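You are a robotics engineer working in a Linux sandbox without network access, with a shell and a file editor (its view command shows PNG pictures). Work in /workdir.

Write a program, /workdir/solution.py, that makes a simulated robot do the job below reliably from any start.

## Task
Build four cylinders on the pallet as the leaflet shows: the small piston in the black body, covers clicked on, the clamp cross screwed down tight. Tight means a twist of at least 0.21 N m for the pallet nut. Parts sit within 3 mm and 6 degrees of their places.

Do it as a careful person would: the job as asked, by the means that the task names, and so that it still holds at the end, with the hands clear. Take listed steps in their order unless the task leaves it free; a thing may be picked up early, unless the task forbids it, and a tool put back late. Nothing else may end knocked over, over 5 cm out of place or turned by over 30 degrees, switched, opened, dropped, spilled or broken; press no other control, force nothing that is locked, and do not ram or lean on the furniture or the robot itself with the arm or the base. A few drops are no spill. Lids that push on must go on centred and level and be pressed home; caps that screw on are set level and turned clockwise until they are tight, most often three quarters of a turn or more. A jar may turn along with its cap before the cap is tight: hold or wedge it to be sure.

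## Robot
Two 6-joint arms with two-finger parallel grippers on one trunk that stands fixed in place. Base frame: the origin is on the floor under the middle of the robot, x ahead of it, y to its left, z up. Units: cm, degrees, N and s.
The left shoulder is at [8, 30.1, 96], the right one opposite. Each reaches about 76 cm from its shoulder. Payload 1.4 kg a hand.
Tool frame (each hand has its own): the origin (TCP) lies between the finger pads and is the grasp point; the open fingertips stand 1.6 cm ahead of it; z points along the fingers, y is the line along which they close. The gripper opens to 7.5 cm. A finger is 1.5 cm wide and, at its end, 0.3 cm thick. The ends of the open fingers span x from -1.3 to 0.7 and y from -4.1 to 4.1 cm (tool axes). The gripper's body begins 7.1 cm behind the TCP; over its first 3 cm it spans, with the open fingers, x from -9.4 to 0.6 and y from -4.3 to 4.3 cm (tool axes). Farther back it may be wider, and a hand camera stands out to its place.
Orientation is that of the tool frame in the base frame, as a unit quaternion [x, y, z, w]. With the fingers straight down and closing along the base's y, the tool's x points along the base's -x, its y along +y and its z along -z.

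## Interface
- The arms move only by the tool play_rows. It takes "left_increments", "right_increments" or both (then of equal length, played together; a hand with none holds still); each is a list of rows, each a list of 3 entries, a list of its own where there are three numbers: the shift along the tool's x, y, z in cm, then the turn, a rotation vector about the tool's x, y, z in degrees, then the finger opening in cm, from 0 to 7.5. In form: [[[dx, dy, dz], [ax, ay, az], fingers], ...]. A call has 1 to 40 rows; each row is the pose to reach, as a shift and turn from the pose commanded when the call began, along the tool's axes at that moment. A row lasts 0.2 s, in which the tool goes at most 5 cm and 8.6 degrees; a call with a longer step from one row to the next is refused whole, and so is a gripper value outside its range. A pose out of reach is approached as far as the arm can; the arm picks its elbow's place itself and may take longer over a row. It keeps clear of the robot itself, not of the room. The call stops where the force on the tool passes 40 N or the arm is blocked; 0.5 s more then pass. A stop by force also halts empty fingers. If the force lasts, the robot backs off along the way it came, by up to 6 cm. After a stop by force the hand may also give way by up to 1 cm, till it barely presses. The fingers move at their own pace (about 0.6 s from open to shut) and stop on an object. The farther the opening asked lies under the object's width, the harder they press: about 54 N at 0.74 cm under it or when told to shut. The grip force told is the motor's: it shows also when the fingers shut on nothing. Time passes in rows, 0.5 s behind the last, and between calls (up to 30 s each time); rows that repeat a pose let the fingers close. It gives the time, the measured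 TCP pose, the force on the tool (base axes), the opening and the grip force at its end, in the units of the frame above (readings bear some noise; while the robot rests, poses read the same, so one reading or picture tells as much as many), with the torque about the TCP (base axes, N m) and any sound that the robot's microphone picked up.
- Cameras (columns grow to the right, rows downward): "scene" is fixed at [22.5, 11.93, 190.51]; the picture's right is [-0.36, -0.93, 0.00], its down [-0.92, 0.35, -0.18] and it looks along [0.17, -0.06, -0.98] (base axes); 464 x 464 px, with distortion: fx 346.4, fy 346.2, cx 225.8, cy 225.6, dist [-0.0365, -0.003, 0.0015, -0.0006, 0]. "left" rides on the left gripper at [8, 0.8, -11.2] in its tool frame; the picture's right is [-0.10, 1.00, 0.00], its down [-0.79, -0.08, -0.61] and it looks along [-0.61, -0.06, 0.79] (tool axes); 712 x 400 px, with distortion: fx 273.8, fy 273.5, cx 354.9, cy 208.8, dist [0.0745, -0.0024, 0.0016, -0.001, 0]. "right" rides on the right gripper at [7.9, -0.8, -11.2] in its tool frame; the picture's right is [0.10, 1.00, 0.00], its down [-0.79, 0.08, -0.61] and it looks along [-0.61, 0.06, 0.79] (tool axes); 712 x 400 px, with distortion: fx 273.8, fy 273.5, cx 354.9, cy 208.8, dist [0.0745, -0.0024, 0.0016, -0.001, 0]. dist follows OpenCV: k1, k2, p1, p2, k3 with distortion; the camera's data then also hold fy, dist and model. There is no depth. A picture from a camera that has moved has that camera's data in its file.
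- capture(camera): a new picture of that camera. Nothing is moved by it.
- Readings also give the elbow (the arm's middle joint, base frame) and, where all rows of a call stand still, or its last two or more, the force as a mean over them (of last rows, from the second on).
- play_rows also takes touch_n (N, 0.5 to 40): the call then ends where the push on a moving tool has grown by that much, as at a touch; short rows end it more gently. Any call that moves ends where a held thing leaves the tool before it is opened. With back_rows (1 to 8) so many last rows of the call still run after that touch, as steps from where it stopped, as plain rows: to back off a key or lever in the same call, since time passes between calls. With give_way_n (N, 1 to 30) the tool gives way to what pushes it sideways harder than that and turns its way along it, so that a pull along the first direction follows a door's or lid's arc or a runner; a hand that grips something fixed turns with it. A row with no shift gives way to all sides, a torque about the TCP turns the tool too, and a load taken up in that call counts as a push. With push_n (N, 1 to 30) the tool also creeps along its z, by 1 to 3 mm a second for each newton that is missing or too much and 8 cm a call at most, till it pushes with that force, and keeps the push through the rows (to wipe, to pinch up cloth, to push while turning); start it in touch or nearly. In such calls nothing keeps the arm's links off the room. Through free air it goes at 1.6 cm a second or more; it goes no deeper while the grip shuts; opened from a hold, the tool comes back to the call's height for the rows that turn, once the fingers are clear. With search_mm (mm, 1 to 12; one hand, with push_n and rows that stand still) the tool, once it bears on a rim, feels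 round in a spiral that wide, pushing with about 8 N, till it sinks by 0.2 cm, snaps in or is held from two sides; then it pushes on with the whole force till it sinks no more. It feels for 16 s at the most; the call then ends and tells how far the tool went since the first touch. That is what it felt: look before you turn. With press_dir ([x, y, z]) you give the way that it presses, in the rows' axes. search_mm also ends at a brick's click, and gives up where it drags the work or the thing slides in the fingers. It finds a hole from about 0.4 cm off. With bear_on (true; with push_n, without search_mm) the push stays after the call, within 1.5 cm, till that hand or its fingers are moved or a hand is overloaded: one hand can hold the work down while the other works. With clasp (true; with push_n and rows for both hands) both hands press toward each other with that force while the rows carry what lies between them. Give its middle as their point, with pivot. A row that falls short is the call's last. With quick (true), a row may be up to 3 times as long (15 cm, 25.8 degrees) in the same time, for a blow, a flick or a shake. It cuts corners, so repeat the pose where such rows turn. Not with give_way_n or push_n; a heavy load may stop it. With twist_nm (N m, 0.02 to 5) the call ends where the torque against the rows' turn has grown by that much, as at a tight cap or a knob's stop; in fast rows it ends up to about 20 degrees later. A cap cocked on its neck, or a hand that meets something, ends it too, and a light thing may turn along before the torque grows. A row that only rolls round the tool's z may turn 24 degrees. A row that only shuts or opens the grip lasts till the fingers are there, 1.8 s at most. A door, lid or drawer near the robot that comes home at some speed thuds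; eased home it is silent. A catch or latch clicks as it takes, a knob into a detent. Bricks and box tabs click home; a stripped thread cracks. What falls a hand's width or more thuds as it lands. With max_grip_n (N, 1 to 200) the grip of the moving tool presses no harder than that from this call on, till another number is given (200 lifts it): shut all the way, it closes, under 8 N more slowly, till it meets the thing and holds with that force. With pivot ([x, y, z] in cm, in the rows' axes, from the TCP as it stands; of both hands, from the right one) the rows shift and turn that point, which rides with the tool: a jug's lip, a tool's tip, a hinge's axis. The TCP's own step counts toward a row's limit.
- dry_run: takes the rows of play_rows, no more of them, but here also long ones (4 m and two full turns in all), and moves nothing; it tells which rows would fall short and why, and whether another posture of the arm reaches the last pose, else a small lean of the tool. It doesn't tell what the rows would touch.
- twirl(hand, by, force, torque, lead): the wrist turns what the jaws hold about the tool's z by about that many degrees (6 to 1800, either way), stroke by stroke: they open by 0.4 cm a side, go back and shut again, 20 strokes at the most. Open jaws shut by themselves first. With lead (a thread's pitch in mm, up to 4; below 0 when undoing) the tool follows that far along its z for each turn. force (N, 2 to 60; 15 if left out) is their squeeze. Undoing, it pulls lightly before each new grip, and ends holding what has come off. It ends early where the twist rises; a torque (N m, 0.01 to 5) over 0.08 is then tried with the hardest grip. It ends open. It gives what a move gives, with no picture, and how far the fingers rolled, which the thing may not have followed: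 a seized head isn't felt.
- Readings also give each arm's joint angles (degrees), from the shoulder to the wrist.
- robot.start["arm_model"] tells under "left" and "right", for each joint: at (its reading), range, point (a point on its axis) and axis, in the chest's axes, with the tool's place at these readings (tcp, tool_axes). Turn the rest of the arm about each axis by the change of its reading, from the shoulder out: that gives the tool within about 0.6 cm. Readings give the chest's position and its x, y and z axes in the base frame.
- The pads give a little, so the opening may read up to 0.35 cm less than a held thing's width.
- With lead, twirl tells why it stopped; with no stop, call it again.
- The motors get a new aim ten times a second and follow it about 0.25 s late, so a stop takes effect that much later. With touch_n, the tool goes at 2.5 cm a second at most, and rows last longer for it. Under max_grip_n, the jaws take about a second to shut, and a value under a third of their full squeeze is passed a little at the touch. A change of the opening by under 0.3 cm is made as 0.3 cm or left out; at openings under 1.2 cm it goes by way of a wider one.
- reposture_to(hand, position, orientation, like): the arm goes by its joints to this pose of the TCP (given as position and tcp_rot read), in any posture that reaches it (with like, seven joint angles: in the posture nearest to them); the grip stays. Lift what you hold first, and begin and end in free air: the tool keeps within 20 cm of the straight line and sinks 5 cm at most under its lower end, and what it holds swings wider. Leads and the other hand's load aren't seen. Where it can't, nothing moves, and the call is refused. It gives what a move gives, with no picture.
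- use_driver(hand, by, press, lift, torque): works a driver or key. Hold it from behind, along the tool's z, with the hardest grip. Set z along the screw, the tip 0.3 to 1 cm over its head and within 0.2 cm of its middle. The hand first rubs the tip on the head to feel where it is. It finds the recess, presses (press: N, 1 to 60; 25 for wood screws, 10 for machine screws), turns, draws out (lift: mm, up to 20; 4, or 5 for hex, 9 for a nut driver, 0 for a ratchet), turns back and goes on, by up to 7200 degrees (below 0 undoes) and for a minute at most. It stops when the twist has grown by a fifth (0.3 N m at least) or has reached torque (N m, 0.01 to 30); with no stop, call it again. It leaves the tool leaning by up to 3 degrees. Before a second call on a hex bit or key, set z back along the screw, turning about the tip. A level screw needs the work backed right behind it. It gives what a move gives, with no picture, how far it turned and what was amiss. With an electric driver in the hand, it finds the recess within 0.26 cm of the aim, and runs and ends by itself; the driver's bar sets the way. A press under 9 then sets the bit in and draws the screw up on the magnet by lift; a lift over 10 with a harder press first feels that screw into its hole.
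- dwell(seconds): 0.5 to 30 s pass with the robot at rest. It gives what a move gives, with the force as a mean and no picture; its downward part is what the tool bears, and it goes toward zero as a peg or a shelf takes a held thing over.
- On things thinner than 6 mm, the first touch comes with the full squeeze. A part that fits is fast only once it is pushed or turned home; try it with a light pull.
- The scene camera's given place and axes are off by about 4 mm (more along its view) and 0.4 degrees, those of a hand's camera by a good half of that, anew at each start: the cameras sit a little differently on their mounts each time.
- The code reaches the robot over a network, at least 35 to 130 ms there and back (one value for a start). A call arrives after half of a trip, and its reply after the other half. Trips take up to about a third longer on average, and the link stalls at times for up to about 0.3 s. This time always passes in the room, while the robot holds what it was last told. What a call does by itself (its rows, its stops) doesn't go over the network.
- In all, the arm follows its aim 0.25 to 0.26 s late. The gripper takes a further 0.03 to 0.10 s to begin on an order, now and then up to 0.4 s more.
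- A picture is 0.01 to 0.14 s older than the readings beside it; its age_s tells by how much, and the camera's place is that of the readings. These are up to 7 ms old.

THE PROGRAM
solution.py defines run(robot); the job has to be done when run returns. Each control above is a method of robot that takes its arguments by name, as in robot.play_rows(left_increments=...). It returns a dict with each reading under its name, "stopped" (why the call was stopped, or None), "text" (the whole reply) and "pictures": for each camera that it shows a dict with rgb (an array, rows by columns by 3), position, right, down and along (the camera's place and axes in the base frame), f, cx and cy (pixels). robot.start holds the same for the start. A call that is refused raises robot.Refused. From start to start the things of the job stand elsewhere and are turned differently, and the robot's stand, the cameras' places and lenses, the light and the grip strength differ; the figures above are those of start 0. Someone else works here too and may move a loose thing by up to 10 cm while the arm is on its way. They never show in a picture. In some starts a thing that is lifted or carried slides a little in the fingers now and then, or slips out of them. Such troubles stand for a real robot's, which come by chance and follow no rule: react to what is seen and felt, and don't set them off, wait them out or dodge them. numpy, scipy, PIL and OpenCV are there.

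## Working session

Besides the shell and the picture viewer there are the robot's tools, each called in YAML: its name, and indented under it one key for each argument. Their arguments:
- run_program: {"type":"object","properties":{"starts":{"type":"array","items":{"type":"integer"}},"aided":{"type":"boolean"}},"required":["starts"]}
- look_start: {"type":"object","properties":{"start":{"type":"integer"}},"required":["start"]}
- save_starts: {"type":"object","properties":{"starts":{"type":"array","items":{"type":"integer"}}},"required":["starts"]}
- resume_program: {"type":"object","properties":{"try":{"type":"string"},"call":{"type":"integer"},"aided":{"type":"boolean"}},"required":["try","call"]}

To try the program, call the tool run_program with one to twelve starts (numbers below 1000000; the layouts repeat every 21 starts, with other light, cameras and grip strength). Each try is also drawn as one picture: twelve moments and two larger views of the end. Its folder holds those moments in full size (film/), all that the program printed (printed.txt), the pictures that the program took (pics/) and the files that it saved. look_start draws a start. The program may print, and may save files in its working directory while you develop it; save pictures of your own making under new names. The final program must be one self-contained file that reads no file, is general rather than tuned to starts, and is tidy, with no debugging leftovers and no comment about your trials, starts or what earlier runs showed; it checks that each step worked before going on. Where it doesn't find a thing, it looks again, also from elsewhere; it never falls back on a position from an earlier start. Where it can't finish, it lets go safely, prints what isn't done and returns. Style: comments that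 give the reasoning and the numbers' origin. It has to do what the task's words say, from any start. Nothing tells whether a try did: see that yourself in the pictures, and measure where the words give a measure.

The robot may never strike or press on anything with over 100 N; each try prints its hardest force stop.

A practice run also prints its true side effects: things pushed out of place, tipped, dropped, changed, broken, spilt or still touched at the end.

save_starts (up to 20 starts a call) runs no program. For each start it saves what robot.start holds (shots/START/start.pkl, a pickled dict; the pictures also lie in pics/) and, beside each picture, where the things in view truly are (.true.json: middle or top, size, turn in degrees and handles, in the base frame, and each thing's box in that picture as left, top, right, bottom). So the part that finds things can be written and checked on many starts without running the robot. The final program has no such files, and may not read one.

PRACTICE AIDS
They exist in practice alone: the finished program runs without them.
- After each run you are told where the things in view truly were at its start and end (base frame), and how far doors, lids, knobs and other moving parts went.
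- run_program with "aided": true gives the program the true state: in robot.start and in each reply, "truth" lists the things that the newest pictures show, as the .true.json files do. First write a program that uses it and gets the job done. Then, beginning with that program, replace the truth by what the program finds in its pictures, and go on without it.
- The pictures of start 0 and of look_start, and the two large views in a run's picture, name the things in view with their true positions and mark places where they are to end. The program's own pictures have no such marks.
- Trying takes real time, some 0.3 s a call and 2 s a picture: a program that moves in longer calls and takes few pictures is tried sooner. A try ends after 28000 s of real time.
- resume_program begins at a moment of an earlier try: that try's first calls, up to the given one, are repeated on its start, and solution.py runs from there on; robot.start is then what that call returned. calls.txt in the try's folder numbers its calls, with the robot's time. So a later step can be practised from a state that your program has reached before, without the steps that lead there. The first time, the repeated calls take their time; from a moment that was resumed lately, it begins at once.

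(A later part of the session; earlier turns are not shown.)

```bash
cd /workdir; cat src/s00_head.py src/s10_geom.py src/s20_shape.py src/s30_parts.py
```

```text
import copy
import itertools
import re

import cv2
import numpy as np
from scipy.linalg import block_diag
from scipy.spatial import ConvexHull
from scipy.spatial.transform import Rotation

# ---------------------------------------------------------------- poses
# A pose is a 4 x 4 matrix, in cm.  Angles are in degrees unless a name says otherwise.

UP = np.array([0.0, 0.0, 1.0])
inv = np.linalg.inv
norm = np.linalg.norm


def turn(vector):
    return cv2.Rodrigues(np.radians(np.array(vector, float)))[0]


def turn_of(matrix):
    return np.degrees(Rotation.from_matrix(matrix[:3, :3]).as_rotvec())


def pose(place=(0, 0, 0), axes=np.eye(3)):
    out = np.eye(4)
    out[:3, :3], out[:3, 3] = axes, place
    return out


def step_pose(step):
    """The pose for six numbers: a shift and a rotation vector."""
    return pose(step[:3], turn(step[3:]))


def step_of(at):
    return np.r_[at[:3, 3], turn_of(at)]


def upright(x, y, z, yaw=0.0):
    return pose((x, y, z), turn([0, 0, yaw]))


def moved(at, by):
    return pose(at[:3, 3] + by, at[:3, :3])


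def carry(at, points):
    return np.asarray(points, float) @ at[:3, :3].T + at[:3, 3]


def yaw_of(at):
    return np.degrees(np.arctan2(at[1, 0], at[0, 0]))


def wrap(angle, period=360.0):
    return (angle + period / 2) % period - period / 2


def unit(v):
    return v / np.maximum(norm(v, axis=-1, keepdims=True), 1e-12)


def lean_of(at):
    return np.degrees(np.arccos(np.clip(at[2, 2], -1, 1)))


def leaning(at):
    """The turn that takes the vertical straight to the pose's z."""
    return turn(unit(np.cross(UP, at[:3, 2])) * lean_of(at))


def ring(radius, z, count, first=0.0, last=None):
    """Points on a level circle, or on its arc between two angles."""
    a = np.radians(np.linspace(first, first + 360, count, endpoint=False) if last is None else np.linspace(first, last, count))
    return np.c_[radius * np.cos(a), radius * np.sin(a), np.full(count, z)]


def rings(radius, *heights):
    return np.concatenate([ring(radius, z, 8) for z in heights])


# ---------------------------------------------------------------- solids

(VOID, WOOD, PLATE, WHITE, RED, BLACK, SILVER, BLUE, ORANGE, YELLOW, BRASS, STEEL, HOLE, COIL, FINGER) = range(15)
# Colours (R, G, B) as the hand cameras show them where the bench top is WOOD.
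COLOUR = np.array([(90, 90, 95), (158, 128, 88), (62, 66, 74), (168, 165, 158), (135, 28, 38), (36, 35, 37),
                   (130, 128, 128), (45, 85, 150), (195, 70, 42), (175, 135, 30), (135, 90, 30), (120, 112, 108),
                   (45, 42, 40), (115, 108, 102), (42, 41, 40)], np.float32)


class Shape:
    """A solid made of turned profiles and convex blocks, in its own frame."""

    def __init__(self):
        self.lathes, self.blocks, self.lines = [], [], []

    def lathe(self, stuff, profile, at=(0.0, 0.0)):
        self.lathes.append((stuff, np.array(profile, float), np.array([at[0], at[1], 0.0])))
        return self

    def block(self, stuff, corners):
        self.blocks.append((stuff, np.unique(ConvexHull(corners).equations.round(6), axis=0)))
        return self

    def slab(self, stuff, outline, low, high):
        for z in (low, high):
            ring = np.c_[outline, np.full(len(outline), z)]
            self.lines += [(a, b) for a, b in zip(ring, np.roll(ring, 1, 0)) if norm(a - b) > 1]
        return self.block(stuff, [(x, y, z) for x, y in outline for z in (low, high)])

    def edges(self, eye, gap):
        """Points along all rims and outlines as seen from eye, gap radians apart: place, direction, edge number."""
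        found, lines = [], [(a, b, 1000 + i) for i, (a, b) in enumerate(self.lines)]
        for i, (_, profile, at) in enumerate(self.lathes):
            d = eye - at
            step = gap * norm(d - UP * profile[:, 1].mean())
            for j, (r, z) in enumerate(profile):
                if r > 0 and (j == 0 or (r, z) != tuple(profile[0])):
                    n = int(np.clip(2 * np.pi * r / step, 8, 90))
                    a = (np.arange(n) + 0.5) * 2 * np.pi / n
                    c, s = np.cos(a), np.sin(a)
                    found.append((np.c_[r * c, r * s, 0 * a + z] + at, np.c_[-s, c, 0 * a], np.full(n, 40 * i + j)))
            for j, ((r, z0), (r1, z1)) in enumerate(zip(profile[:-1], profile[1:])):
                if 0 < r == r1 < norm(d[:2]) and z1 - z0 > 0.25:
                    for side in (-1, 1):
                        a = np.arctan2(d[1], d[0]) + side * np.arccos(r / norm(d[:2]))
                        foot = at + (r + 0.002) * np.array([np.cos(a), np.sin(a), 0])
                        lines.append((foot + UP * z0, foot + UP * z1, 40 * i + 20 + j))
        for a, b, number in lines:
            n = int(np.clip(norm(b - a) / (gap * norm(eye - (a + b) / 2)), 1, 70))
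            share = (np.arange(n)[:, None] + 1) / (n + 1)
            found.append((a + share * (b - a), np.tile(unit(b - a), (n, 1)), np.full(n, number)))
        return [np.concatenate(column) for column in zip(*found)]

    def hit(self, eye, rays):
        """First hit of each ray: its distance (in ray lengths), the stuff and the surface's normal."""
        best = np.full(len(rays), np.inf)
        stuffs, normals = np.zeros(len(rays), int), np.zeros((len(rays), 3))

        def keep(index, t, stuff, normal):
            nearer = t < best[index]
            index = index[nearer]
            best[index], stuffs[index], normals[index] = t[nearer], stuff, normal[nearer]

        square = (rays ** 2).sum(1)
        with np.errstate(all="ignore"):
            for stuff, profile, at in self.lathes:
                o = eye - at
                low, high = profile[:, 1].min(), profile[:, 1].max()
                c = o - UP * (low + high) / 2
                index = np.flatnonzero(c @ c - (rays @ c) ** 2 / square
                                       < profile[:, 0].max() ** 2 + (high - low) ** 2 / 4 + 1e-3)
                if not len(index):
                    continue
                d = rays[index]
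                (r0, z0), (r1, z1) = profile[:-1].T, profile[1:].T
                flat = z0 == z1
                slope = np.where(flat, 0, (r1 - r0) / (z1 - z0))
                a, b, dz = r0 + slope * (o[2] - z0), slope * d[:, 2:], d[:, 2:]
                dd, od = (d[:, :2] ** 2).sum(1)[:, None], (d[:, :2] @ o[:2])[:, None]
                qa, qb = dd - b * b, od - a * b
                root = np.sqrt(qb * qb - qa * (o[:2] @ o[:2] - a * a))
                t = np.full(root.shape, np.inf)
                for sign in (-1, 1):
                    s = (-qb + sign * root) / qa
                    z = o[2] + s * dz
                    t = np.where((s > 0) & (s < t) & ((z - z0) * (z - z1) <= 0), s, t)
                s = (z0 - o[2]) / dz
                rr = o[:2] @ o[:2] + 2 * s * od + s * s * dd
                t = np.where(flat, np.where((s > 0) & ((rr - r0 * r0) * (rr - r1 * r1) <= 0), s, np.inf), t)
                j = t.argmin(1)
                t = t[np.arange(len(t)), j]
                out = unit(o[:2] + d[:, :2] * np.where(np.isfinite(t), t, 0)[:, None])
                keep(index, t, stuff, unit(np.c_[out * (z1 - z0)[j, None], (r0 - r1)[j]]))
            for stuff, planes in self.blocks:
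                along = rays @ planes[:, :3].T
                t = -(planes[:, :3] @ eye + planes[:, 3]) / along
                entry = np.where(along < 0, t, -np.inf)
                j = entry.argmax(1)
                enter = entry.max(1)
                index = np.flatnonzero((enter > 0) & (enter <= np.where(along >= 0, t, np.inf).min(1)))
                keep(index, enter[index], stuff, planes[j[index], :3])
        return best, stuffs, normals


def cast(things, rays):
    """First hit of camera rays on things, each a (shape, pose in the camera's frame): depth, stuff, normal, which."""
    depth, stuff = np.full(len(rays), 1e4), np.zeros(len(rays), int)
    normal, which = np.zeros((len(rays), 3)), np.full(len(rays), -1)
    for i, (shape, at) in enumerate(things):
        axes = at[:3, :3]
        t, s, n = shape.hit(-at[:3, 3] @ axes, rays @ axes)
        nearer = t < depth
        depth[nearer], stuff[nearer], normal[nearer], which[nearer] = t[nearer], s[nearer], n[nearer] @ axes.T, i
    return depth, stuff, normal, which


def rounded(half_x, half_y, radius):
    return np.array([(sx * (half_x - radius) + radius * np.cos(a), sy * (half_y - radius) + radius * np.sin(a))
                     for k, (sx, sy) in enumerate(((1, 1), (-1, 1), (-1, -1), (1, -1)))
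                     for a in np.radians(90 * k + np.array([0, 45, 90]))])


# ---------------------------------------------------------------- the parts
# Sizes are measured from hand-camera pictures.  Each part's frame has its origin in the middle of its underside.

TABLE_Z = 74.0
BASE_TOP = 1.0
DECK = 0.8
BODY_TOP = 3.18
BORE_FLOOR = 0.4
HEAD_TOP = 0.72
PLUG = 0.52
COVER_TOP = 1.39
HUB_TOP = 2.2
SHOULDER = 4.95
POST_TOP = 8.1
PINS = ((6.6, 0.0), (-6.6, 0.0))
# The pallet's x points to its large hole.  The leaflet wants each body in the ring of its own colour.
NESTS = (((3.4, 3.4), BLACK), ((3.4, -3.4), RED), ((-3.4, -3.4), SILVER), ((-3.4, 3.4), RED))
# The lowest edge of a standing part shows this far above the surface that it stands on.
FOOT = 0.03


class Kind:
    """One sort of part.

    columns: upright cylinders (x, y, radius, top) that contain it.
    grip: its width between the fingers, and the usual and the greatest height of the lowest finger corner over its underside.
    press: the opening at which both fingertips stand on it, and the height of the face that they stand on.
    period: the turn that leaves it looking the same; 0 for a round part.
    """

    def __init__(self, name, count, shape, columns, grip=(0, 0, 0), press=None, period=0):
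        self.name, self.count, self.shape, self.period = name, count, shape, period
        self.columns = np.array(columns, float)
        (self.width, *self.finger_heights), self.press = grip, press
        self.radius = (norm(self.columns[:, :2], axis=1) + self.columns[:, 2]).max()
        self.height = self.columns[:, 3].max()
        self.rims = np.concatenate([ring(r, z, 12) + at for _, profile, at in shape.lathes for r, z in profile if r]
                                   + [np.array(line) for line in shape.lines])
        self.probes, self.around, self.leans, self.rights, self.core = [], None, (), 0, []

    def shows(self, around, *probes):
        """What tells it in a picture: points of bare wood round it, and groups of points with their colour."""
        self.around, self.probes = np.array(around, float), [(colour, np.array(at, float)) for colour, at in probes]
        return self

    def falls(self, leans, rights, *core):
        """The leans at which it may come to rest after a fall, and groups of points inside it with their colour.  Let go
        at a lean of up to rights, it stands up by itself; that is some way short of where it would topple."""
        self.leans, self.rights, self.core = leans, rights, [(colour, np.array(at, float)) for colour, at in core]
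        return self

    def lowest(self, at):
        return carry(at, self.rims)[:, 2].min()

    def fallen(self, at):
        """Whether a part at this pose does anything but stand on the bench."""
        return np.radians(lean_of(at)) * self.radius > 0.3 or at[2, 3] > TABLE_Z + 0.45


def plate_columns(half_x, half_y, top):
    """A rectangle, filled with columns that stand out of it by 0.3 cm at most."""
    return [(x, y, 1.3, top) for x in np.linspace(1 - half_x, half_x - 1, int(half_x) + 2)
            for y in np.linspace(1 - half_y, half_y - 1, int(half_y) + 2)]


def frame_points(half_x, half_y, z):
    return [(x * half_x, y * half_y, z) for x in (-1, -0.5, 0, 0.5, 1) for y in (-1, -0.4, 0.4, 1) if 1 in (abs(x), abs(y))]


def near_side(radius):
    """Bench points round the foot of a round part, on the side of the camera (its +x)."""
    return ring(radius, 0, 9, -100, 100)


def make_pins():
    shape = Shape()
    for at, r in zip(PINS, (0.595, 0.395)):
        shape.lathe(STEEL, [(r, BASE_TOP), (r, 2.22), (r - 0.16, 2.51), (0, 2.51)], at)
    return shape


def make_plate(shape):
    return shape.slab(PLATE, rounded(10.0, 7.2, 0.2), FOOT, BASE_TOP)


def make_base():
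    shape = make_plate(make_pins())
    for x in (-9.2, 9.2):
        for y in (-6.4, 6.4):
            shape.lathe(STEEL, [(0.38, 1.21), (0, 1.21)], (x, y))
    columns = plate_columns(10.0, 7.2, 1.2) + [(x, y, 0.6, 2.5) for x, y in PINS]
    return Kind("base plate", 1, shape, columns, period=360).shows(
        frame_points(12.2, 9.2, 0), ("dark grey", frame_points(8.2, 5.6, 1) + frame_points(4, 3, 1)))


def make_pallet():
    shape = Shape().slab(WHITE, rounded(7.91, 6.2, 0.5), FOOT, DECK)
    for at, stuff in NESTS:
        shape.lathe(stuff, [(2.45, DECK), (2.45, 1.56), (2.18, 1.56), (2.06, 1.44), (2.06, DECK)], at)
    for at, r in zip(PINS, (0.645, 0.445)):
        shape.lathe(HOLE, [(r, DECK + 0.005), (0, DECK + 0.005)], at)
    shape.lathe(SILVER, [(0.8, DECK), (0.8, SHOULDER), (0.4, SHOULDER), (0.4, 7.8), (0.295, POST_TOP), (0, POST_TOP)])
    columns = (plate_columns(7.9, 6.2, DECK) + [(x, y, 2.45, 1.56) for (x, y), _ in NESTS]
               + [(0, 0, 0.8, SHOULDER), (0, 0, 0.4, POST_TOP)])
    white = [(x, y, DECK) for (x, y), _ in NESTS] + [(0, 4.5, DECK), (0, -4.5, DECK)]
    red = np.concatenate([ring(2.25, 1.2, 8) + (*at, 0) for at, stuff in NESTS if stuff == RED])
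    kind = Kind("pallet", 1, shape, columns, (1.6, 2.2, 3.8), (2.8, DECK), 360)
    kind.shows(frame_points(9.2, 7.5, 0), ("white", white), ("not wood", frame_points(7.0, 5.3, DECK)))
    return kind.falls((0, 9), 0, ("white", white + frame_points(7.0, 5.3, DECK)), ("near red", red))


def make_body(name, count, stuff, top, wall, anywhere):
    bore = 0.995 if stuff == BLACK else 1.295
    shape = Shape().lathe(stuff, [(0, FOOT), (1.98, FOOT), (1.98, BODY_TOP), (1.61, BODY_TOP), (1.61, 2.72),
                                  (bore + 0.19, 2.72), (bore, 2.53), (bore, BORE_FLOOR), (0, BORE_FLOOR)])
    beside = np.r_[ring(2.7, BODY_TOP, 2, 90), ring(2.7, 2.0, 2, 90)]
    kind = Kind(name, count, shape, [(0, 0, 2.0, 3.2)], (4.0, 1.1, 2.2), (3.3, BODY_TOP))
    kind.shows(near_side(2.7), (top, np.r_[ring(1.7, BODY_TOP, 10), ring(0.8, BODY_TOP, 3)]), (wall, ring(1.7, 0.8, 7, -70, 70)),
               ("not " + (top if stuff == SILVER else wall), beside))
    return kind.falls((0, 25, 55, 90, 180), 36, (anywhere, rings(1.75, 0.25, 1.6, 2.95)))


def make_piston(name, count, head, radius, rod, colours, *probes):
    shape = Shape().lathe(head, [(0, FOOT), (radius, FOOT), (radius, HEAD_TOP), (0, HEAD_TOP)])
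    shape.lathe(rod, [(0.495, HEAD_TOP), (0.495, 4.46), (0.365, 4.6), (0, 4.6)])
    columns = [(0, 0, radius, HEAD_TOP), (0, 0, 0.5, 4.6)]
    kind = Kind(name, count, shape, columns, (1.0, 3.15, 3.55), (0, 4.6)).shows(near_side(radius + 0.6), *probes)
    return kind.falls((0, 25, 98), 15, *zip(colours, (rings(radius - 0.25, 0.3), rings(0.2, 2.0, 3.2, 4.3))))


def make_cross():
    shape = Shape().lathe(ORANGE, [(0.46, FOOT), (1.29, FOOT), (1.29, HUB_TOP), (0.46, HUB_TOP), (0.46, FOOT)])
    columns, spots, gaps = [(0, 0, 1.3, HUB_TOP)], [], []
    for (x, y), _ in NESTS:
        shape.lathe(ORANGE, [(0.735, FOOT), (1.29, FOOT), (1.29, 0.6), (0.735, 0.6), (0.735, FOOT)], (x, y))
        out, across = unit(np.array([x, y])), unit(np.array([-y, x]))
        arm = [out * a + across * b for a, b in ((1, -0.585), (3.9, -0.585), (3.9, 0.585), (1, 0.585))]
        shape.slab(ORANGE, np.array(arm), FOOT, 0.6)
        columns += [(x, y, 1.3, 0.6)] + [(*(out * a), 0.7, 0.6) for a in (1.6, 2.4, 3.2)]
        spots += [(*(out * a + across * b), 0.4) for a, b in ((2.0, 0), (3.4, 0), (4.8, 1.0), (4.8, -1.0), (5.8, 0))]
        gaps += [(*(out * 6.9), 0), (*(out + across) * 2.9, 0)]
    kind = Kind("clamp cross", 1, shape, columns, (2.6, 0.8, 1.3), (1.7, HUB_TOP), 90)
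    return kind.shows(gaps, ("orange", spots)).falls((0, 12), 0, ("orange", spots))


BASE, PALLET, CROSS = make_base(), make_pallet(), make_cross()
# Under a lamp the black body's top shines as brightly as the silver one's.  Only their walls tell them apart.
BODIES = {RED: make_body("red body", 2, RED, "red", "red", "red"),
          BLACK: make_body("black body", 1, BLACK, "colourless", "coal", "black"),
          SILVER: make_body("silver body", 1, SILVER, "grey", "mirror", "metal")}
LARGE_PISTON = make_piston("large piston", 3, BLACK, 1.245, STEEL, ("colourless", "metal"),
                           ("black", ring(0.9, 0.6, 9, -130, 130)), ("not black", ring(1.6, 2.6, 2, 90)))
SMALL_PISTON = make_piston("small piston", 1, BRASS, 0.94, BRASS, ("brass", "brass"),
                           ("brass", np.r_[ring(0.6, 0.5, 4, -100, 100), np.outer((1.5, 2.2, 2.9, 3.6, 4.2), UP)]),
                           ("not brass", np.r_[ring(1.1, 2.8, 2, 90), ring(1.1, 3.6, 2, 90)]))

SPRING = Kind("spring", 4, Shape().lathe(COIL, [(0, FOOT), (0.8, FOOT), (0.8, 1.48), (0, 1.48)]), [(0, 0, 0.8, 1.6)], (1.6, 0.35, 0.6))
SPRING.shows(np.r_[near_side(1.35), ring(1.35, 1.2, 2, 90), [(-1.4, 0, 1.6)]],
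             ("steel", np.r_[ring(0.6, 0.35, 4, -90, 90), ring(0.6, 0.8, 4, 45), ring(0.6, 1.3, 6)]))
SPRING.falls((0, 90), 30, ("steel", rings(0.6, 0.25, 0.75, 1.25)))

COVER = Kind("cover", 4, Shape().lathe(BLUE, [(0.535, FOOT), (1.53, FOOT), (1.53, PLUG), (1.975, PLUG), (1.975, COVER_TOP),
                                              (0.535, COVER_TOP), (0.535, FOOT)]),
             [(0, 0, 2.0, 1.4)], (4.0, 0.62, 0.62), (2.5, COVER_TOP))
COVER.shows(near_side(2.6), ("blue", np.r_[ring(1.65, 1.3, 10), ring(1.0, 1.4, 4)]))
COVER.falls((0, 22, 90, 158, 180), 72, ("blue", np.r_[rings(1.75, 0.7, 1.2), rings(1.3, 0.2)]))

NUT = Kind("nut", 1, Shape().lathe(YELLOW, [(0.43, FOOT), (0.98, FOOT), (0.98, 0.35), (0.745, 0.35), (0.745, 1.45), (1.57, 1.45),
                                            (1.57, 2.6), (0.43, 2.6), (0.43, FOOT)]), [(0, 0, 1.6, 2.6)], (3.2, 1.0, 1.6))
NUT.shows(near_side(2.1), ("yellow", np.r_[ring(1.25, 2.5, 10), ring(1.3, 1.7, 3, -60, 60)]))
NUT.falls((0, 25, 68, 90, 180), 22, ("yellow", np.r_[rings(1.35, 1.65, 2.4), rings(0.7, 0.2)]))

# Large and plain things come first, so that their pieces aren't taken for small ones.
KINDS = [BASE, PALLET, CROSS, COVER, *BODIES.values(), NUT, LARGE_PISTON, SMALL_PISTON, SPRING]
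PIN_PAIR, BARE_PLATE = make_pins(), make_plate(Shape())
# Only the pallet is heavy enough to bend the arm (N).
PALLET_WEIGHT = 2.0
TABLE = Shape().block(WOOD, [(x, y, z) for x in (-200, 200) for y in (-200, 200) for z in (-3, 0)])
```

```bash
cd /workdir; cat src/s40_fit.py src/s45_hand.py src/s55_find.py
```

```text
# ---------------------------------------------------------------- fitting solids to a picture


class Picture:
    """One camera picture, with its lens, and its colours scaled so that the bench top is WOOD."""

    def __init__(self, data, gain=None):
        self.focal, self.middle = np.array([data["f"], data["fy"]]), np.array([data["cx"], data["cy"]])
        self.lens = np.array(data["dist"], float)
        axes = np.array([data["right"], data["down"], data["along"]], float).T
        self.read = pose(data["position"], Rotation.from_matrix(axes).as_matrix())
        self.raw = data["rgb"]
        self.height, self.width = self.raw.shape[:2]
        # The wood is by far the largest thing of its hue: red over green over blue, by moderate steps.
        r, g, b = (cv2.blur(self.raw, (3, 3))[::3, ::3].reshape(-1, 3) + 1.0).T
        wood = (r > 1.05 * g) & (r < 1.6 * g) & (g > 1.15 * b) & (g < 2.1 * b) & (r > 50)
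        if wood.mean() > (0.02 if gain is None else 0.12):
            gain = COLOUR[WOOD] / [np.median(r[wood]), np.median(g[wood]), np.median(b[wood])]
        self.gain = np.ones(3, np.float32) if gain is None else np.float32(gain)
        # A lens blurs light, not grey levels.  Only in light (about their square) does a blurred edge stay in place.
        self.light = cv2.GaussianBlur((self.raw * self.gain) ** 2, (0, 0), 0.6)
        self.rgb = np.sqrt(self.light)

    def project(self, points):
        x, y = np.moveaxis(points[..., :2] / np.maximum(points[..., 2:], 1e-3), -1, 0)
        k1, k2, p1, p2, _ = self.lens
        rr = x * x + y * y
        # Far outside the picture the lens polynomial folds back, so it is held at its value for r^2 = 4.
        held = np.minimum(rr, 4.0)
        k = 1 + k1 * held + k2 * held * held
        near = rr < 4.0
        bent = np.stack([x * k + near * (2 * p1 * x * y + p2 * (rr + 2 * x * x)),
                         y * k + near * (p1 * (rr + 2 * y * y) + 2 * p2 * x * y)], -1)
        return bent * self.focal + self.middle

    def rays(self, pixels):
        pixels = np.asarray(pixels, float).reshape(-1, 2)
        rays = np.c_[(pixels - self.middle) / self.focal, np.ones(len(pixels))]
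        for _ in range(5):
            rays[:, :2] += 0.85 * (pixels - self.project(rays)) / self.focal
        return rays

    def inside(self, pixels, margin=2):
        return ((pixels >= margin) & (pixels <= [self.width - 1 - margin, self.height - 1 - margin])).all(-1)

    def sample(self, image, pixels):
        flat = pixels.reshape(len(pixels), -1, 2).astype(np.float32)
        found = cv2.remap(image, flat[..., 0], flat[..., 1], cv2.INTER_CUBIC, borderMode=cv2.BORDER_REPLICATE)
        return found.reshape(pixels.shape[:-1] + image.shape[2:])

    def pull(self, points, normals):
        """How many pixels points move along their normals in the picture, per cm along the camera's axes."""
        here = self.project(points)
        return np.stack([((self.project(points + 1e-3 * e) - here) * normals).sum(1) for e in np.eye(3)], 1) * 1e3


def drift(before, after):
    """By how many pixels the scene has moved between two pictures.  The fingers and their load move with the camera."""
    a, b = [cv2.GaussianBlur(cv2.cvtColor(data["rgb"], cv2.COLOR_RGB2GRAY), (0, 0), 1.0) for data in (before, after)]
    corners = cv2.goodFeaturesToTrack(a, 40, 0.05, 15, blockSize=11)
    if corners is None:
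        return 0.0
    return float(np.percentile(norm(cv2.calcOpticalFlowPyrLK(a, b, corners, None)[0] - corners, axis=-1), 75))


def pixel_slopes(points, pull, frame):
    """The same for shifts and turns (degrees) of the points along and about the axes of frame."""
    return np.c_[pull @ frame[:3, :3], np.radians(np.cross(points - frame[:3, 3], pull) @ frame[:3, :3])]


def peaks(strength, steps):
    """Local maxima along each row, placed between the samples by a parabola: (places, heights), 0 high elsewhere."""
    before, at, after = strength[:, :-2], strength[:, 1:-1], strength[:, 2:]
    peak = (at >= before) & (at > after) & (before > 0) & (after > 0)
    return steps[1:-1] + (steps[1] - steps[0]) / 2 * (after - before) / np.maximum(2 * at - before - after, 1e-6) * peak, at * peak


class Edges:
    """The edges that the first `count` of things should show in a picture; poses are in the camera's frame."""

    def __init__(self, picture, things, count, gap=3.0, outline_only=False):
        self.picture = picture
        columns = []
        for i, (shape, at) in enumerate(things[:count]):
            points, along, number = shape.edges(-at[:3, 3] @ at[:3, :3], gap / picture.focal[0])
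            columns.append((points, carry(at, points), along @ at[:3, :3].T, number, np.full(len(points), i)))
        own, points, along, number, owner = [np.concatenate(column) for column in zip(*columns)]
        pixels = picture.project(points)
        way = picture.project(points + 0.01 * along) - pixels
        normal = unit(np.c_[-way[:, 1], way[:, 0]])
        index = np.flatnonzero(picture.inside(pixels, 3) & (points[:, 2] > 2))
        depth = cast(things, points[index] / points[index, 2:])[0]
        index = index[depth > points[index, 2] - 0.03]
        # What lies just to either side tells whether there is an edge at all, and between which colours.  A crease
        # within one colour is weak, and of use only where no change of colour lies within two pixels.
        sides = picture.rays(np.concatenate([pixels[index] + k * normal[index] for k in (-0.25, 0.25, -2, 2)]))
        depth, stuff, facing, which = [np.array(np.split(column, 4)) for column in cast(things, sides)]
        change = stuff[0] != stuff[1]
        crease = ((facing[2] * facing[3]).sum(1) < 0.5) | (abs(depth[0] - depth[1]) > 0.8)
        crease &= ((facing[0] * facing[1]).sum(1) < 0.85) | (abs(depth[0] - depth[1]) > 0.8)
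        keep = change | (crease & (stuff[2:] == stuff[0]).all(0) & (not outline_only))
        keep &= ~((stuff == FINGER) & (depth < points[index, 2] + 1.0)).any(0)
        stuff = stuff[:2]
        index, self.stuff, self.change = index[keep], stuff[:, keep], change[keep]
        self.own, self.points, self.number, self.owner = own[index], points[index], number[index], owner[index]
        self.pixels, self.normal = pixels[index], normal[index]
        step = COLOUR[self.stuff[1]] - COLOUR[self.stuff[0]]
        # Close under a part the white pallet lies in such deep shadow that it is the darker of the two.
        shaded = np.diff(COLOUR[self.stuff] * np.where(self.stuff == WHITE, 0.33, 1)[..., None], axis=0)[0]
        self.ways = unit(np.stack([step, np.where(norm(shaded, axis=1, keepdims=True) > 60, shaded, step)], 1))
        # Bare metal mirrors its surroundings, and like colours differ by shading only: such edges have no known sign.
        metal = np.isin(self.stuff, (STEEL, COIL, SILVER)).any(0)
        self.signed = (norm(step, axis=1) > np.where(metal, 110, 35)) & (self.stuff != VOID).all(0)
        self.weight = np.where(self.signed, 1.0, np.where(self.change, 0.6, 0.3))

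    def strength(self, slope):
        """How well colour slopes (edge, place, colour) agree with each edge."""
        size = norm(slope, axis=-1)
        along = (slope @ self.ways.transpose(0, 2, 1)).max(-1)
        return np.where(self.signed[:, None], size * np.clip(along / (size + 1e-6) / 0.7, 0, 1), size)

    def best_shift(self, reach):
        """The shift in the picture, up to reach pixels, that lays most of the edges on edges of the right kind."""
        step = 1 if reach <= 8 else 2
        rgb = cv2.GaussianBlur(self.picture.rgb, (0, 0), 0.6 * step)
        slopes = [cv2.Sobel(rgb, -1, dx, 1 - dx, scale=1 / 8) for dx in (1, 0)]
        span = np.arange(-(reach // step), reach // step + 1) * step
        shifts = np.stack(np.meshgrid(span, span), -1).reshape(-1, 2)
        shifts = shifts[norm(shifts, axis=1) <= reach]
        some = self.pick(np.flatnonzero(self.change)[::max(1, self.change.sum() // 250)])
        u, v = np.moveaxis(np.rint(some.pixels).astype(int)[:, None] + shifts, -1, 0)
        u, v = u.clip(0, self.picture.width - 1), v.clip(0, self.picture.height - 1)
        across = slopes[0][v, u] * some.normal[:, :1, None] + slopes[1][v, u] * some.normal[:, 1:, None]
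        along = slopes[1][v, u] * some.normal[:, :1, None] - slopes[0][v, u] * some.normal[:, 1:, None]
        s = np.maximum(some.strength(across) - 0.7 * norm(along, axis=-1), 0)
        score = some.weight @ (s / (s + 8.0)) * (1 - 0.15 * (norm(shifts, axis=1) / reach) ** 2)
        return shifts[score.argmax()].astype(float)

    def pick(self, index):
        out = copy.copy(self)
        for name, value in vars(self).items():
            if name != "picture":
                setattr(out, name, value[:, index] if name == "stuff" else value[index])
        return out

    def candidates(self, reach, shift):
        """Along each edge's normal: places (pixels from the edge) where the colour changes fastest, and how fast,
        in grey levels per pixel."""
        steps = np.arange(-reach - 1, reach + 1.01, 0.5)
        along = self.normal[:, ::-1] * [1, -1]
        line = (self.pixels + shift)[:, None] + steps[:, None] * self.normal[:, None]
        light = sum(self.picture.sample(self.picture.light, line + k * along[:, None]) for k in (-1.2, 0, 1.2)).clip(1) / 3
        slope = (light[:, 2:] - light[:, :-2]) / (2 * np.sqrt(light.mean(1, keepdims=True)))
        place, strength = peaks(self.strength(slope) * self.picture.inside(line[:, 1:-1], 1), steps[1:-1])
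        return place + (self.normal @ shift)[:, None], strength


class Fit:
    """Moves things (in the camera's frame) till their edges lie on the picture's.

    The unknowns are steps of six numbers: one of the whole room against the camera, then one of each thing in its
    own frame; `doubt` is their covariance.  `room` moves with the things and `hand` with the camera; these two only
    hide things or give them a background.
    """

    def __init__(self, picture, things, doubt, room=(), hand=(), reaches=(4, 2), search=0):
        count = len(things)
        prior = inv(doubt)
        self.state, self.doubt = np.zeros(len(prior)), doubt
        self.poses, motion = [at for _, at in things], np.eye(4)
        self.shares, self.counts, self.edges = np.zeros(count), np.zeros(count), None
        for stage, reach in enumerate(reaches):
            scene = [(shape, at) for (shape, _), at in zip(things, self.poses)]
            scene += [(shape, motion @ at) for shape, at in room] + list(hand)
            edges = Edges(picture, scene, count, gap=4.0 if reach > 4 else 3.0, outline_only=reach > 4)
            if edges.change.sum() < 6:
                return
            shift = edges.best_shift(search) if search and stage == 0 else np.zeros(2)
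            place, strength = edges.candidates(reach, shift)
            # Grain makes slopes of 2 or 3 grey levels; of two edges near each other the stronger is liked better.
            firm, liking = strength ** 2 / (strength ** 2 + 5.0 ** 2), strength / (strength + 15.0)
            rows, offset = np.arange(len(place)), edges.normal @ shift
            points, here = edges.points, np.zeros(len(place))
            for width in np.geomspace(0.7 * reach, max(0.5, 0.2 * reach), 5):
                j = (liking * np.exp(-0.5 * ((place - offset[:, None]) / (1.5 * width)) ** 2)).argmax(1)
                aim = place[rows, j]
                weight = edges.weight * firm[rows, j] / (1 + ((aim - offset) / width) ** 2) ** 2
                pull = picture.pull(points, edges.normal)
                slopes = np.zeros((len(points), len(prior)))
                slopes[:, :6] = pixel_slopes(points, pull, motion)
                for i, at in enumerate(self.poses):
                    own = edges.owner == i
                    slopes[own, 6 + 6 * i:12 + 6 * i] = pixel_slopes(points[own], pull[own], at)
                information = slopes.T @ (slopes * weight[:, None]) + prior
                self.state += np.linalg.solve(information, slopes.T @ (weight * (aim - here)) - prior @ self.state)
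                motion = step_pose(self.state[:6])
                self.poses = [motion @ at @ step_pose(self.state[6 + 6 * i:12 + 6 * i]) for i, (_, at) in enumerate(things)]
                stack = np.array(self.poses)[edges.owner]
                points = np.einsum("kij,kj->ki", stack[:, :3, :3], edges.own) + stack[:, :3, 3]
                offset = here = ((picture.project(points) - edges.pixels) * edges.normal).sum(1)
        self.edges, self.doubt = edges, inv(information)
        # An edge counts as found where a clear change of colour lies within a pixel of it.
        self.found = (abs(aim - here) < 1.0) & (strength[rows, j] > 4.0)
        worth = edges.weight * np.where(edges.change, 1.0, 0.5)
        self.counts = np.bincount(edges.owner, worth, count)
        self.shares = np.bincount(edges.owner, worth * self.found, count) / np.maximum(self.counts, 1e-6)


# ---------------------------------------------------------------- the hand
# Tool frame.  One finger at opening 0, level by level: z, its far edge's x, its inner and its outer face's y.

FINGER_LEVELS = ((1.4, -0.45, 0.0, 0.25), (-1.5, -2.7, 0.0, 0.7), (-5.2, -6.1, 0.2, 2.3), (-7.2, -9.0, 0.2, 2.7))
FINGER_NEAR = 0.72
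# Its outline as the hand's camera sees it: down the outer edge, along the tip and up the inner face's far edge.
FINGER_OUTLINE = np.array([(0.75, 2.13, -4.88), (0.75, 1.29, -2.88), (0.75, 0.68, -1.42), (0.75, 0.22, 1.14), (0.77, 0.0, 1.34),
                           (-0.3, -0.06, 1.25), (-1.82, -0.04, -0.38), (-3.33, 0.07, -2.08), (-4.78, 0.16, -3.68)])


def make_finger(side):
    """A finger's solid, 0.06 cm too large so that it masks safely."""
    shape = Shape()
    for pair in zip(FINGER_LEVELS[:-1], FINGER_LEVELS[1:]):
        shape.block(FINGER, [(x, side * y, z) for z, far, inner, outer in pair
                             for x in (FINGER_NEAR + 0.1, far) for y in (inner - 0.06, outer + 0.1)])
    return shape.block(FINGER, [(x, side * y, z) for x in (1.0, -9.0) for y in (-4.6, 2.9) for z in (-5.9, -7.6)])


FINGERS = {side: make_finger(side) for side in (1, -1)}
PALM = Shape().block(FINGER, [(x, y, z) for x in (-9.4, 1.2) for y in (-4.6, 4.6) for z in (-13.0, -6.6)])


def hand_solids(tool, opening):
    return [(PALM, tool)] + [(FINGERS[side], tool @ pose((0, side * opening / 2, 0))) for side in (1, -1)]


def fit_mount(pictures, mount, opening):
    """Where the camera truly sits in the tool frame, from the open fingers' outline in its pictures.

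    The given place is off by about 0.25 cm and 0.25 degrees.  The fingers stay put in the pictures while all else
    moves, so the brightest value of each pixel shows them dark on a light ground.
    """
    picture = pictures[0]
    light = np.max([p.light.mean(2) for p in pictures], 0)
    share = (np.arange(8)[:, None] + 0.5) / 8
    pieces = [(a + share * (b - a), np.tile(unit(b - a), (8, 1))) for a, b in zip(FINGER_OUTLINE[:-1], FINGER_OUTLINE[1:])
              if norm(b - a) > 0.5]
    own, along = [np.concatenate(column) for column in zip(*pieces)]
    side = np.repeat([1.0, -1.0], len(own))[:, None]
    own, along = [np.r_[v, v * [1, -1, 1]] for v in (own + [0, opening / 2, 0], along)]
    prior, state = np.diag(1 / np.repeat([0.25, 0.25], 3) ** 2), np.zeros(6)
    for reach in (16, 12, 8, 5, 3, 2, 2):
        tool = inv(mount) @ step_pose(state)
        points = carry(tool, own)
        pixels = picture.project(points)
        way = picture.project(carry(tool, own + 0.01 * along)) - pixels
        outward = unit(np.c_[-way[:, 1], way[:, 0]]) * side
        steps = np.arange(-reach - 1, reach + 1.01, 0.5)
        line = picture.sample(light, pixels[:, None] + steps[:, None] * outward[:, None])
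        place, strength = peaks((line[:, 2:] - line[:, :-2]).clip(0), steps[1:-1])
        j = (np.arange(len(place)), strength.argmax(1))
        weight = 4.0 * (strength[j] > 500) / (1 + (place[j] / (0.4 * reach)) ** 2)
        slopes = pixel_slopes(points, picture.pull(points, outward), tool)
        state += np.linalg.solve(slopes.T @ (slopes * weight[:, None]) + prior, slopes.T @ (weight * place[j]) - prior @ state)
    return inv(step_pose(state)) @ mount, float(np.mean((abs(place[j]) < 1) & (weight > 0)))


# ---------------------------------------------------------------- finding parts in a picture


# The black body's wall shows a quarter of the wood's brightness, and the silver one's three quarters.
BLACK_WALL = 0.45


def widened(pixels, size):
    return cv2.dilate(pixels.astype(np.uint8), np.ones((size, size))) > 0


def colour_maps(picture):
    """For each colour name, the pixels that may be of it.  Ratios between the channels hardly change in a shadow."""
    r, g, b = np.moveaxis(cv2.GaussianBlur(picture.rgb, (0, 0), 0.5) + 4, -1, 0)
    warm, yellow, bright = np.log(r / g), np.log(g / b), (r + g + b) / (COLOUR[WOOD].sum() + 12)
    wood = (abs(warm - 0.205) < 0.1) & (abs(yellow - 0.36) < 0.13) & (bright > 0.45) & (bright < 1.45)
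    plain = (abs(warm - 0.03) < 0.17) & (abs(yellow) < 0.24)
    colourless = (abs(warm - 0.08) < 0.26) & (abs(yellow - 0.05) < 0.3)
    red = (warm > 0.6) & (yellow < 0.2)
    black = (bright < 0.56) & (yellow < 0.33) & (warm > -0.25)
    brass = (yellow > 0.52) & (warm > 0.18) & (warm < 0.7)
    maps = {"wood": wood, "white": plain & (bright > 0.85), "grey": plain & (bright > 0.3),
            "dark grey": (abs(warm + 0.04) < 0.2) & (abs(yellow + 0.06) < 0.25) & (bright > 0.25) & (bright < 1.15),
            "red": red, "orange": (warm > 0.55) & (yellow > 0.1), "blue": (warm < -0.22) & (yellow < -0.25),
            "yellow": (yellow > 0.7) & (warm < 0.5), "black": black, "brass": brass,
            "colourless": colourless, "coal": colourless & (bright < BLACK_WALL + 0.05),
            "mirror": (bright > BLACK_WALL) & (abs(warm - 0.12) < 0.2) & (abs(yellow - 0.2) < 0.3)}
    maps.update({"not " + name: ~pixels for name, pixels in maps.items()})
    maps["steel"] = ~wood & ~brass & (abs(warm - 0.12) < 0.32)
    maps["metal"] = maps["steel"] | maps["mirror"]
    maps["near red"] = widened(red, 9)
    return maps


class Search:
    """Tries each kind of part at all places of the bench top that one picture shows."""

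    def __init__(self, picture, eye, solids):
        self.picture, self.eye, self.to_camera = picture, eye, inv(eye)
        self.maps = colour_maps(picture)
        # How far away the known things and the fingers are, at every third pixel.
        u, v = np.meshgrid(np.arange(1, picture.width + 1, 3), np.arange(1, picture.height + 1, 3))
        self.rays = picture.rays(np.c_[u.ravel(), v.ravel()])
        self.known, self.margin = np.full(u.shape, 1e4, np.float32), 1.5
        self.explain(solids)

    def explain(self, solids):
        depth = cast(solids, self.rays)[0].reshape(self.known.shape).astype(np.float32)
        self.known = np.minimum(self.known, cv2.erode(depth, np.ones((3, 3))))

    def test(self, places, points, colour):
        """For points of a part at each place (x, y, yaw): how many can be seen, and how many of those have the colour."""
        c, s = np.cos(places[:, 2:]), np.sin(places[:, 2:])
        spots = np.stack([places[:, :1] + c * points[:, 0] - s * points[:, 1], places[:, 1:2] + s * points[:, 0] + c * points[:, 1],
                          TABLE_Z + points[:, 2] + 0 * c], -1)
        spots = carry(self.to_camera, spots)
        pixels = self.picture.project(spots)
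        seen = self.picture.inside(pixels, 1) & (spots[..., 2] > 3)
        u, v = np.moveaxis(np.rint(pixels * seen[..., None]).astype(int), -1, 0)
        seen &= self.known[v // 3, u // 3] > spots[..., 2] + self.margin
        return seen.sum(1), (seen & self.maps[colour][v, u]).sum(1)

    def grid(self, kind, middle, reach):
        """Places within reach of middle at which the kind is worth trying, each with the yaw toward the camera."""
        gap = np.clip(0.25 * kind.radius, 0.22, 0.5 if kind is CROSS else 0.9)
        x, y = [a.ravel() for a in np.meshgrid(*[np.arange(m - reach, m + reach, gap) for m in middle])]
        # Beyond 50 cm a spring is under 9 pixels wide, and within 18 degrees of level all things hide each other.
        away = np.hypot(x - self.eye[0, 3], y - self.eye[1, 3])
        near = (away < min(50 if kind.radius < 2.1 else 60, 3.1 * (self.eye[2, 3] - TABLE_Z))) & (np.hypot(x - middle[0], y - middle[1]) < reach)
        return np.c_[x, y, np.arctan2(self.eye[1, 3] - y, self.eye[0, 3] - x)][near]

    def places(self, kind):
        """Likely poses of the kind standing on the bench, the best first, with their scores."""
        places = self.grid(kind, (52, 5), 62)
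        colour, points = kind.probes[0]
        if kind.period:
            hub = np.r_[ring(0.9, 1.0, 4)] if kind is CROSS else ring(4.0, 0.9, 8)
            seen, right = self.test(places, hub, colour)
            places = places[(right >= 0.45 * seen) & (right >= 3)]
            yaws = np.radians(np.arange(0, min(kind.period, 180), 7.5))
            places = np.c_[np.repeat(places[:, :2], len(yaws), 0), np.tile(yaws, len(places))]
        else:
            places = places[self.test(places, points[[0, len(points) // 2]], colour)[1] > 0]
        score = np.ones(len(places))
        for colour, points in kind.probes + [("wood", kind.around)]:
            seen, right = self.test(places, points, colour)
            share = right / np.maximum(seen, 1)
            keep = (share >= (0.75 if colour == "wood" and not kind.period else 0.65)) & (seen >= 0.5 * len(points))
            places, score = places[keep], (score * share * (seen / len(points)) ** 0.2)[keep]
        found = []
        while len(places) and len(found) < kind.count + 2:
            best = places[score.argmax()]
            close = norm(places[:, :2] - best[:2], axis=1) < 1.5 * kind.radius
            # All places that do about as well surround the true one.
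            top = close & (score > 0.93 * score.max())
            found.append((upright(*places[top, :2].mean(0), TABLE_Z, np.degrees(best[2])), score.max()))
            places, score = places[~close], score[~close]
        return found

    def wood_at(self, spots, height=0.0):
        """Which of these places (x, y) show bare wood, or wood behind them if they lie higher."""
        return self.test(np.c_[spots, np.zeros(len(spots))], UP[None] * height, "wood")[1] > 0


class LooseSearch(Search):
    """One picture, made ready for the search for a part that may have fallen: it tells where it shows something new."""

    def __init__(self, picture, eye, room, hand):
        super().__init__(picture, eye, [])
        self.room, self.hand = room, hand
        depth, stuff, _, which = cast(room + hand, self.rays)
        # Such a part may touch the known things.
        self.known, self.margin = depth.reshape(self.known.shape), -0.4
        # New is what differs from the usual colour of the surface that should show there: by 12 % in hue or 30 % in light.
        small = cv2.resize(picture.rgb, self.known.shape[::-1], interpolation=cv2.INTER_AREA)
        colour, surfaces = np.log(small.reshape(-1, 3) + 4), which * len(COLOUR) + stuff
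        for surface in np.unique(surfaces):
            colour[surfaces == surface] -= np.median(colour[surfaces == surface], 0)
        new = (abs(np.diff(colour)).max(1) > 0.12) | (abs(colour.mean(1)) > 0.3)
        new = cv2.resize(np.uint8(new & (stuff != FINGER)).reshape(self.known.shape), (picture.width, picture.height), interpolation=cv2.INTER_NEAREST)
        new = cv2.morphologyEx(new, cv2.MORPH_OPEN, np.ones((5, 5)))
        self.maps.update({"new": new > 0, "near new": widened(new, 15)})

    def fit(self, kind, at, doubt, reaches, search=0):
        """A fit of the part alone.  The known things have told the camera's place to 0.05 cm and 0.08 degrees."""
        doubt = block_diag(np.diag(np.repeat([0.05, 0.08], 3) ** 2), doubt)
        return Fit(self.picture, [(kind.shape, self.to_camera @ at)], doubt, self.room, self.hand, reaches, search)


def loose_poses(searches, kind, middle, reach, columns):
    """Tries a part in all the ways that it can lie, on the bench or on top of the columns (x, y, top, radius).  Returns the
    poses that best suit the colours of all pictures, the best first."""
    grid, found = searches[0].grid(kind, middle, reach), []
    core = np.concatenate([points for _, points in kind.core])
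    for floor in (0, 1.0, 1.8, 2.6, 5.0, 5.9):
        under = columns[abs(columns[:, 2] - TABLE_Z - floor) < 0.45]
        borne = grid[(norm(grid[:, None, :2] - under[:, :2], axis=-1) < under[:, 3] + 0.5 * kind.radius).any(1) | (floor == 0)]
        # A round part leans any way by its yaw alone.
        for lean, way in itertools.product(kind.leans if len(borne) else (), (0, 90, 180, 270)):
            if way and not (lean and kind.period):
                continue
            rest = pose(axes=turn(turn(UP * way)[:, 1] * lean)) @ pose(-UP * core[:, 2].mean())
            lift = UP * (floor - kind.lowest(rest))
            rest, places = moved(rest, lift), borne[sum(search.test(borne, lift[None], "near new")[1] for search in searches) > 0]
            yaws = np.arange(0, kind.period, 7.5) if kind.period else np.arange(0, 360 if lean % 180 else 1, 15)
            places = np.c_[np.repeat(places[:, :2], len(yaws), 0), np.tile(np.radians(yaws), len(places))]
            score = np.ones(len(places))
            for colour, points, least in [(*group, 0.6) for group in kind.core] + [("new", core, 0.3)]:
                seen, right = np.sum([search.test(places, carry(rest, points), colour) for search in searches], 0)
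                keep = (right >= least * seen) & (seen >= 0.5 * len(points))
                places, score = places[keep], (score * right / np.maximum(seen, 1) * (seen / len(points)) ** 0.2)[keep]
            for _ in range(4 * len(searches)):
                if len(places):
                    best = places[score.argmax()]
                    close = (norm(places[:, :2] - best[:2], axis=1) < 0.7 * kind.radius) & (abs(wrap(np.degrees(places[:, 2] - best[2]))) < 25)
                    top = close & (places[:, 2] == best[2]) & (score > 0.97 * score.max())
                    found.append((score.max(), upright(*places[top, :2].mean(0), TABLE_Z, np.degrees(best[2])) @ rest))
                    places, score = places[~close], score[~close]
    return [at for _, at in sorted(found, key=lambda one: -one[0])]


class LooseFit:
    """One pose of a part, fitted to several pictures in turn.  It tells the share of the outline that is found, the
    outline's length, and how many more of the inner edges are found than the quarter that the grain feigns."""

    def __init__(self, searches, kind, at, spread=(0.7, 10.0)):
        doubt, self.share, self.count, self.inner = np.diag(np.repeat(spread, 3) ** 2), 0, 0, 0
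        for reaches, search in itertools.product([(13, 8, 5, 3) if kind.period else (6, 4, 3), (2,)], searches):
            pixels = search.picture.focal[0] * np.sqrt(np.trace(doubt[:3, :3])) / norm((at - search.eye)[:3, 3])
            fit = search.fit(kind, at, doubt, reaches, int(min(pixels, 16)) if pixels > 5 else 0)
            if fit.counts[0] >= 6 and fit.shares[0] < 0.35:
                return
            at, doubt = at @ step_pose(fit.state[6:]), fit.doubt[6:, 6:] + np.diag(np.repeat([0.03, 0.5], 3) ** 2)
        self.at, found = at, 0
        for search in searches:
            fit = search.fit(kind, at, np.diag(np.repeat([0.02, 0.3], 3) ** 2), (2,))
            if fit.edges:
                outline = fit.edges.weight * fit.edges.change
                found, self.count = found + outline @ fit.found, self.count + outline.sum()
                self.inner += (fit.found - 0.25) @ ~fit.edges.change
        self.share = found / max(self.count, 1)
```

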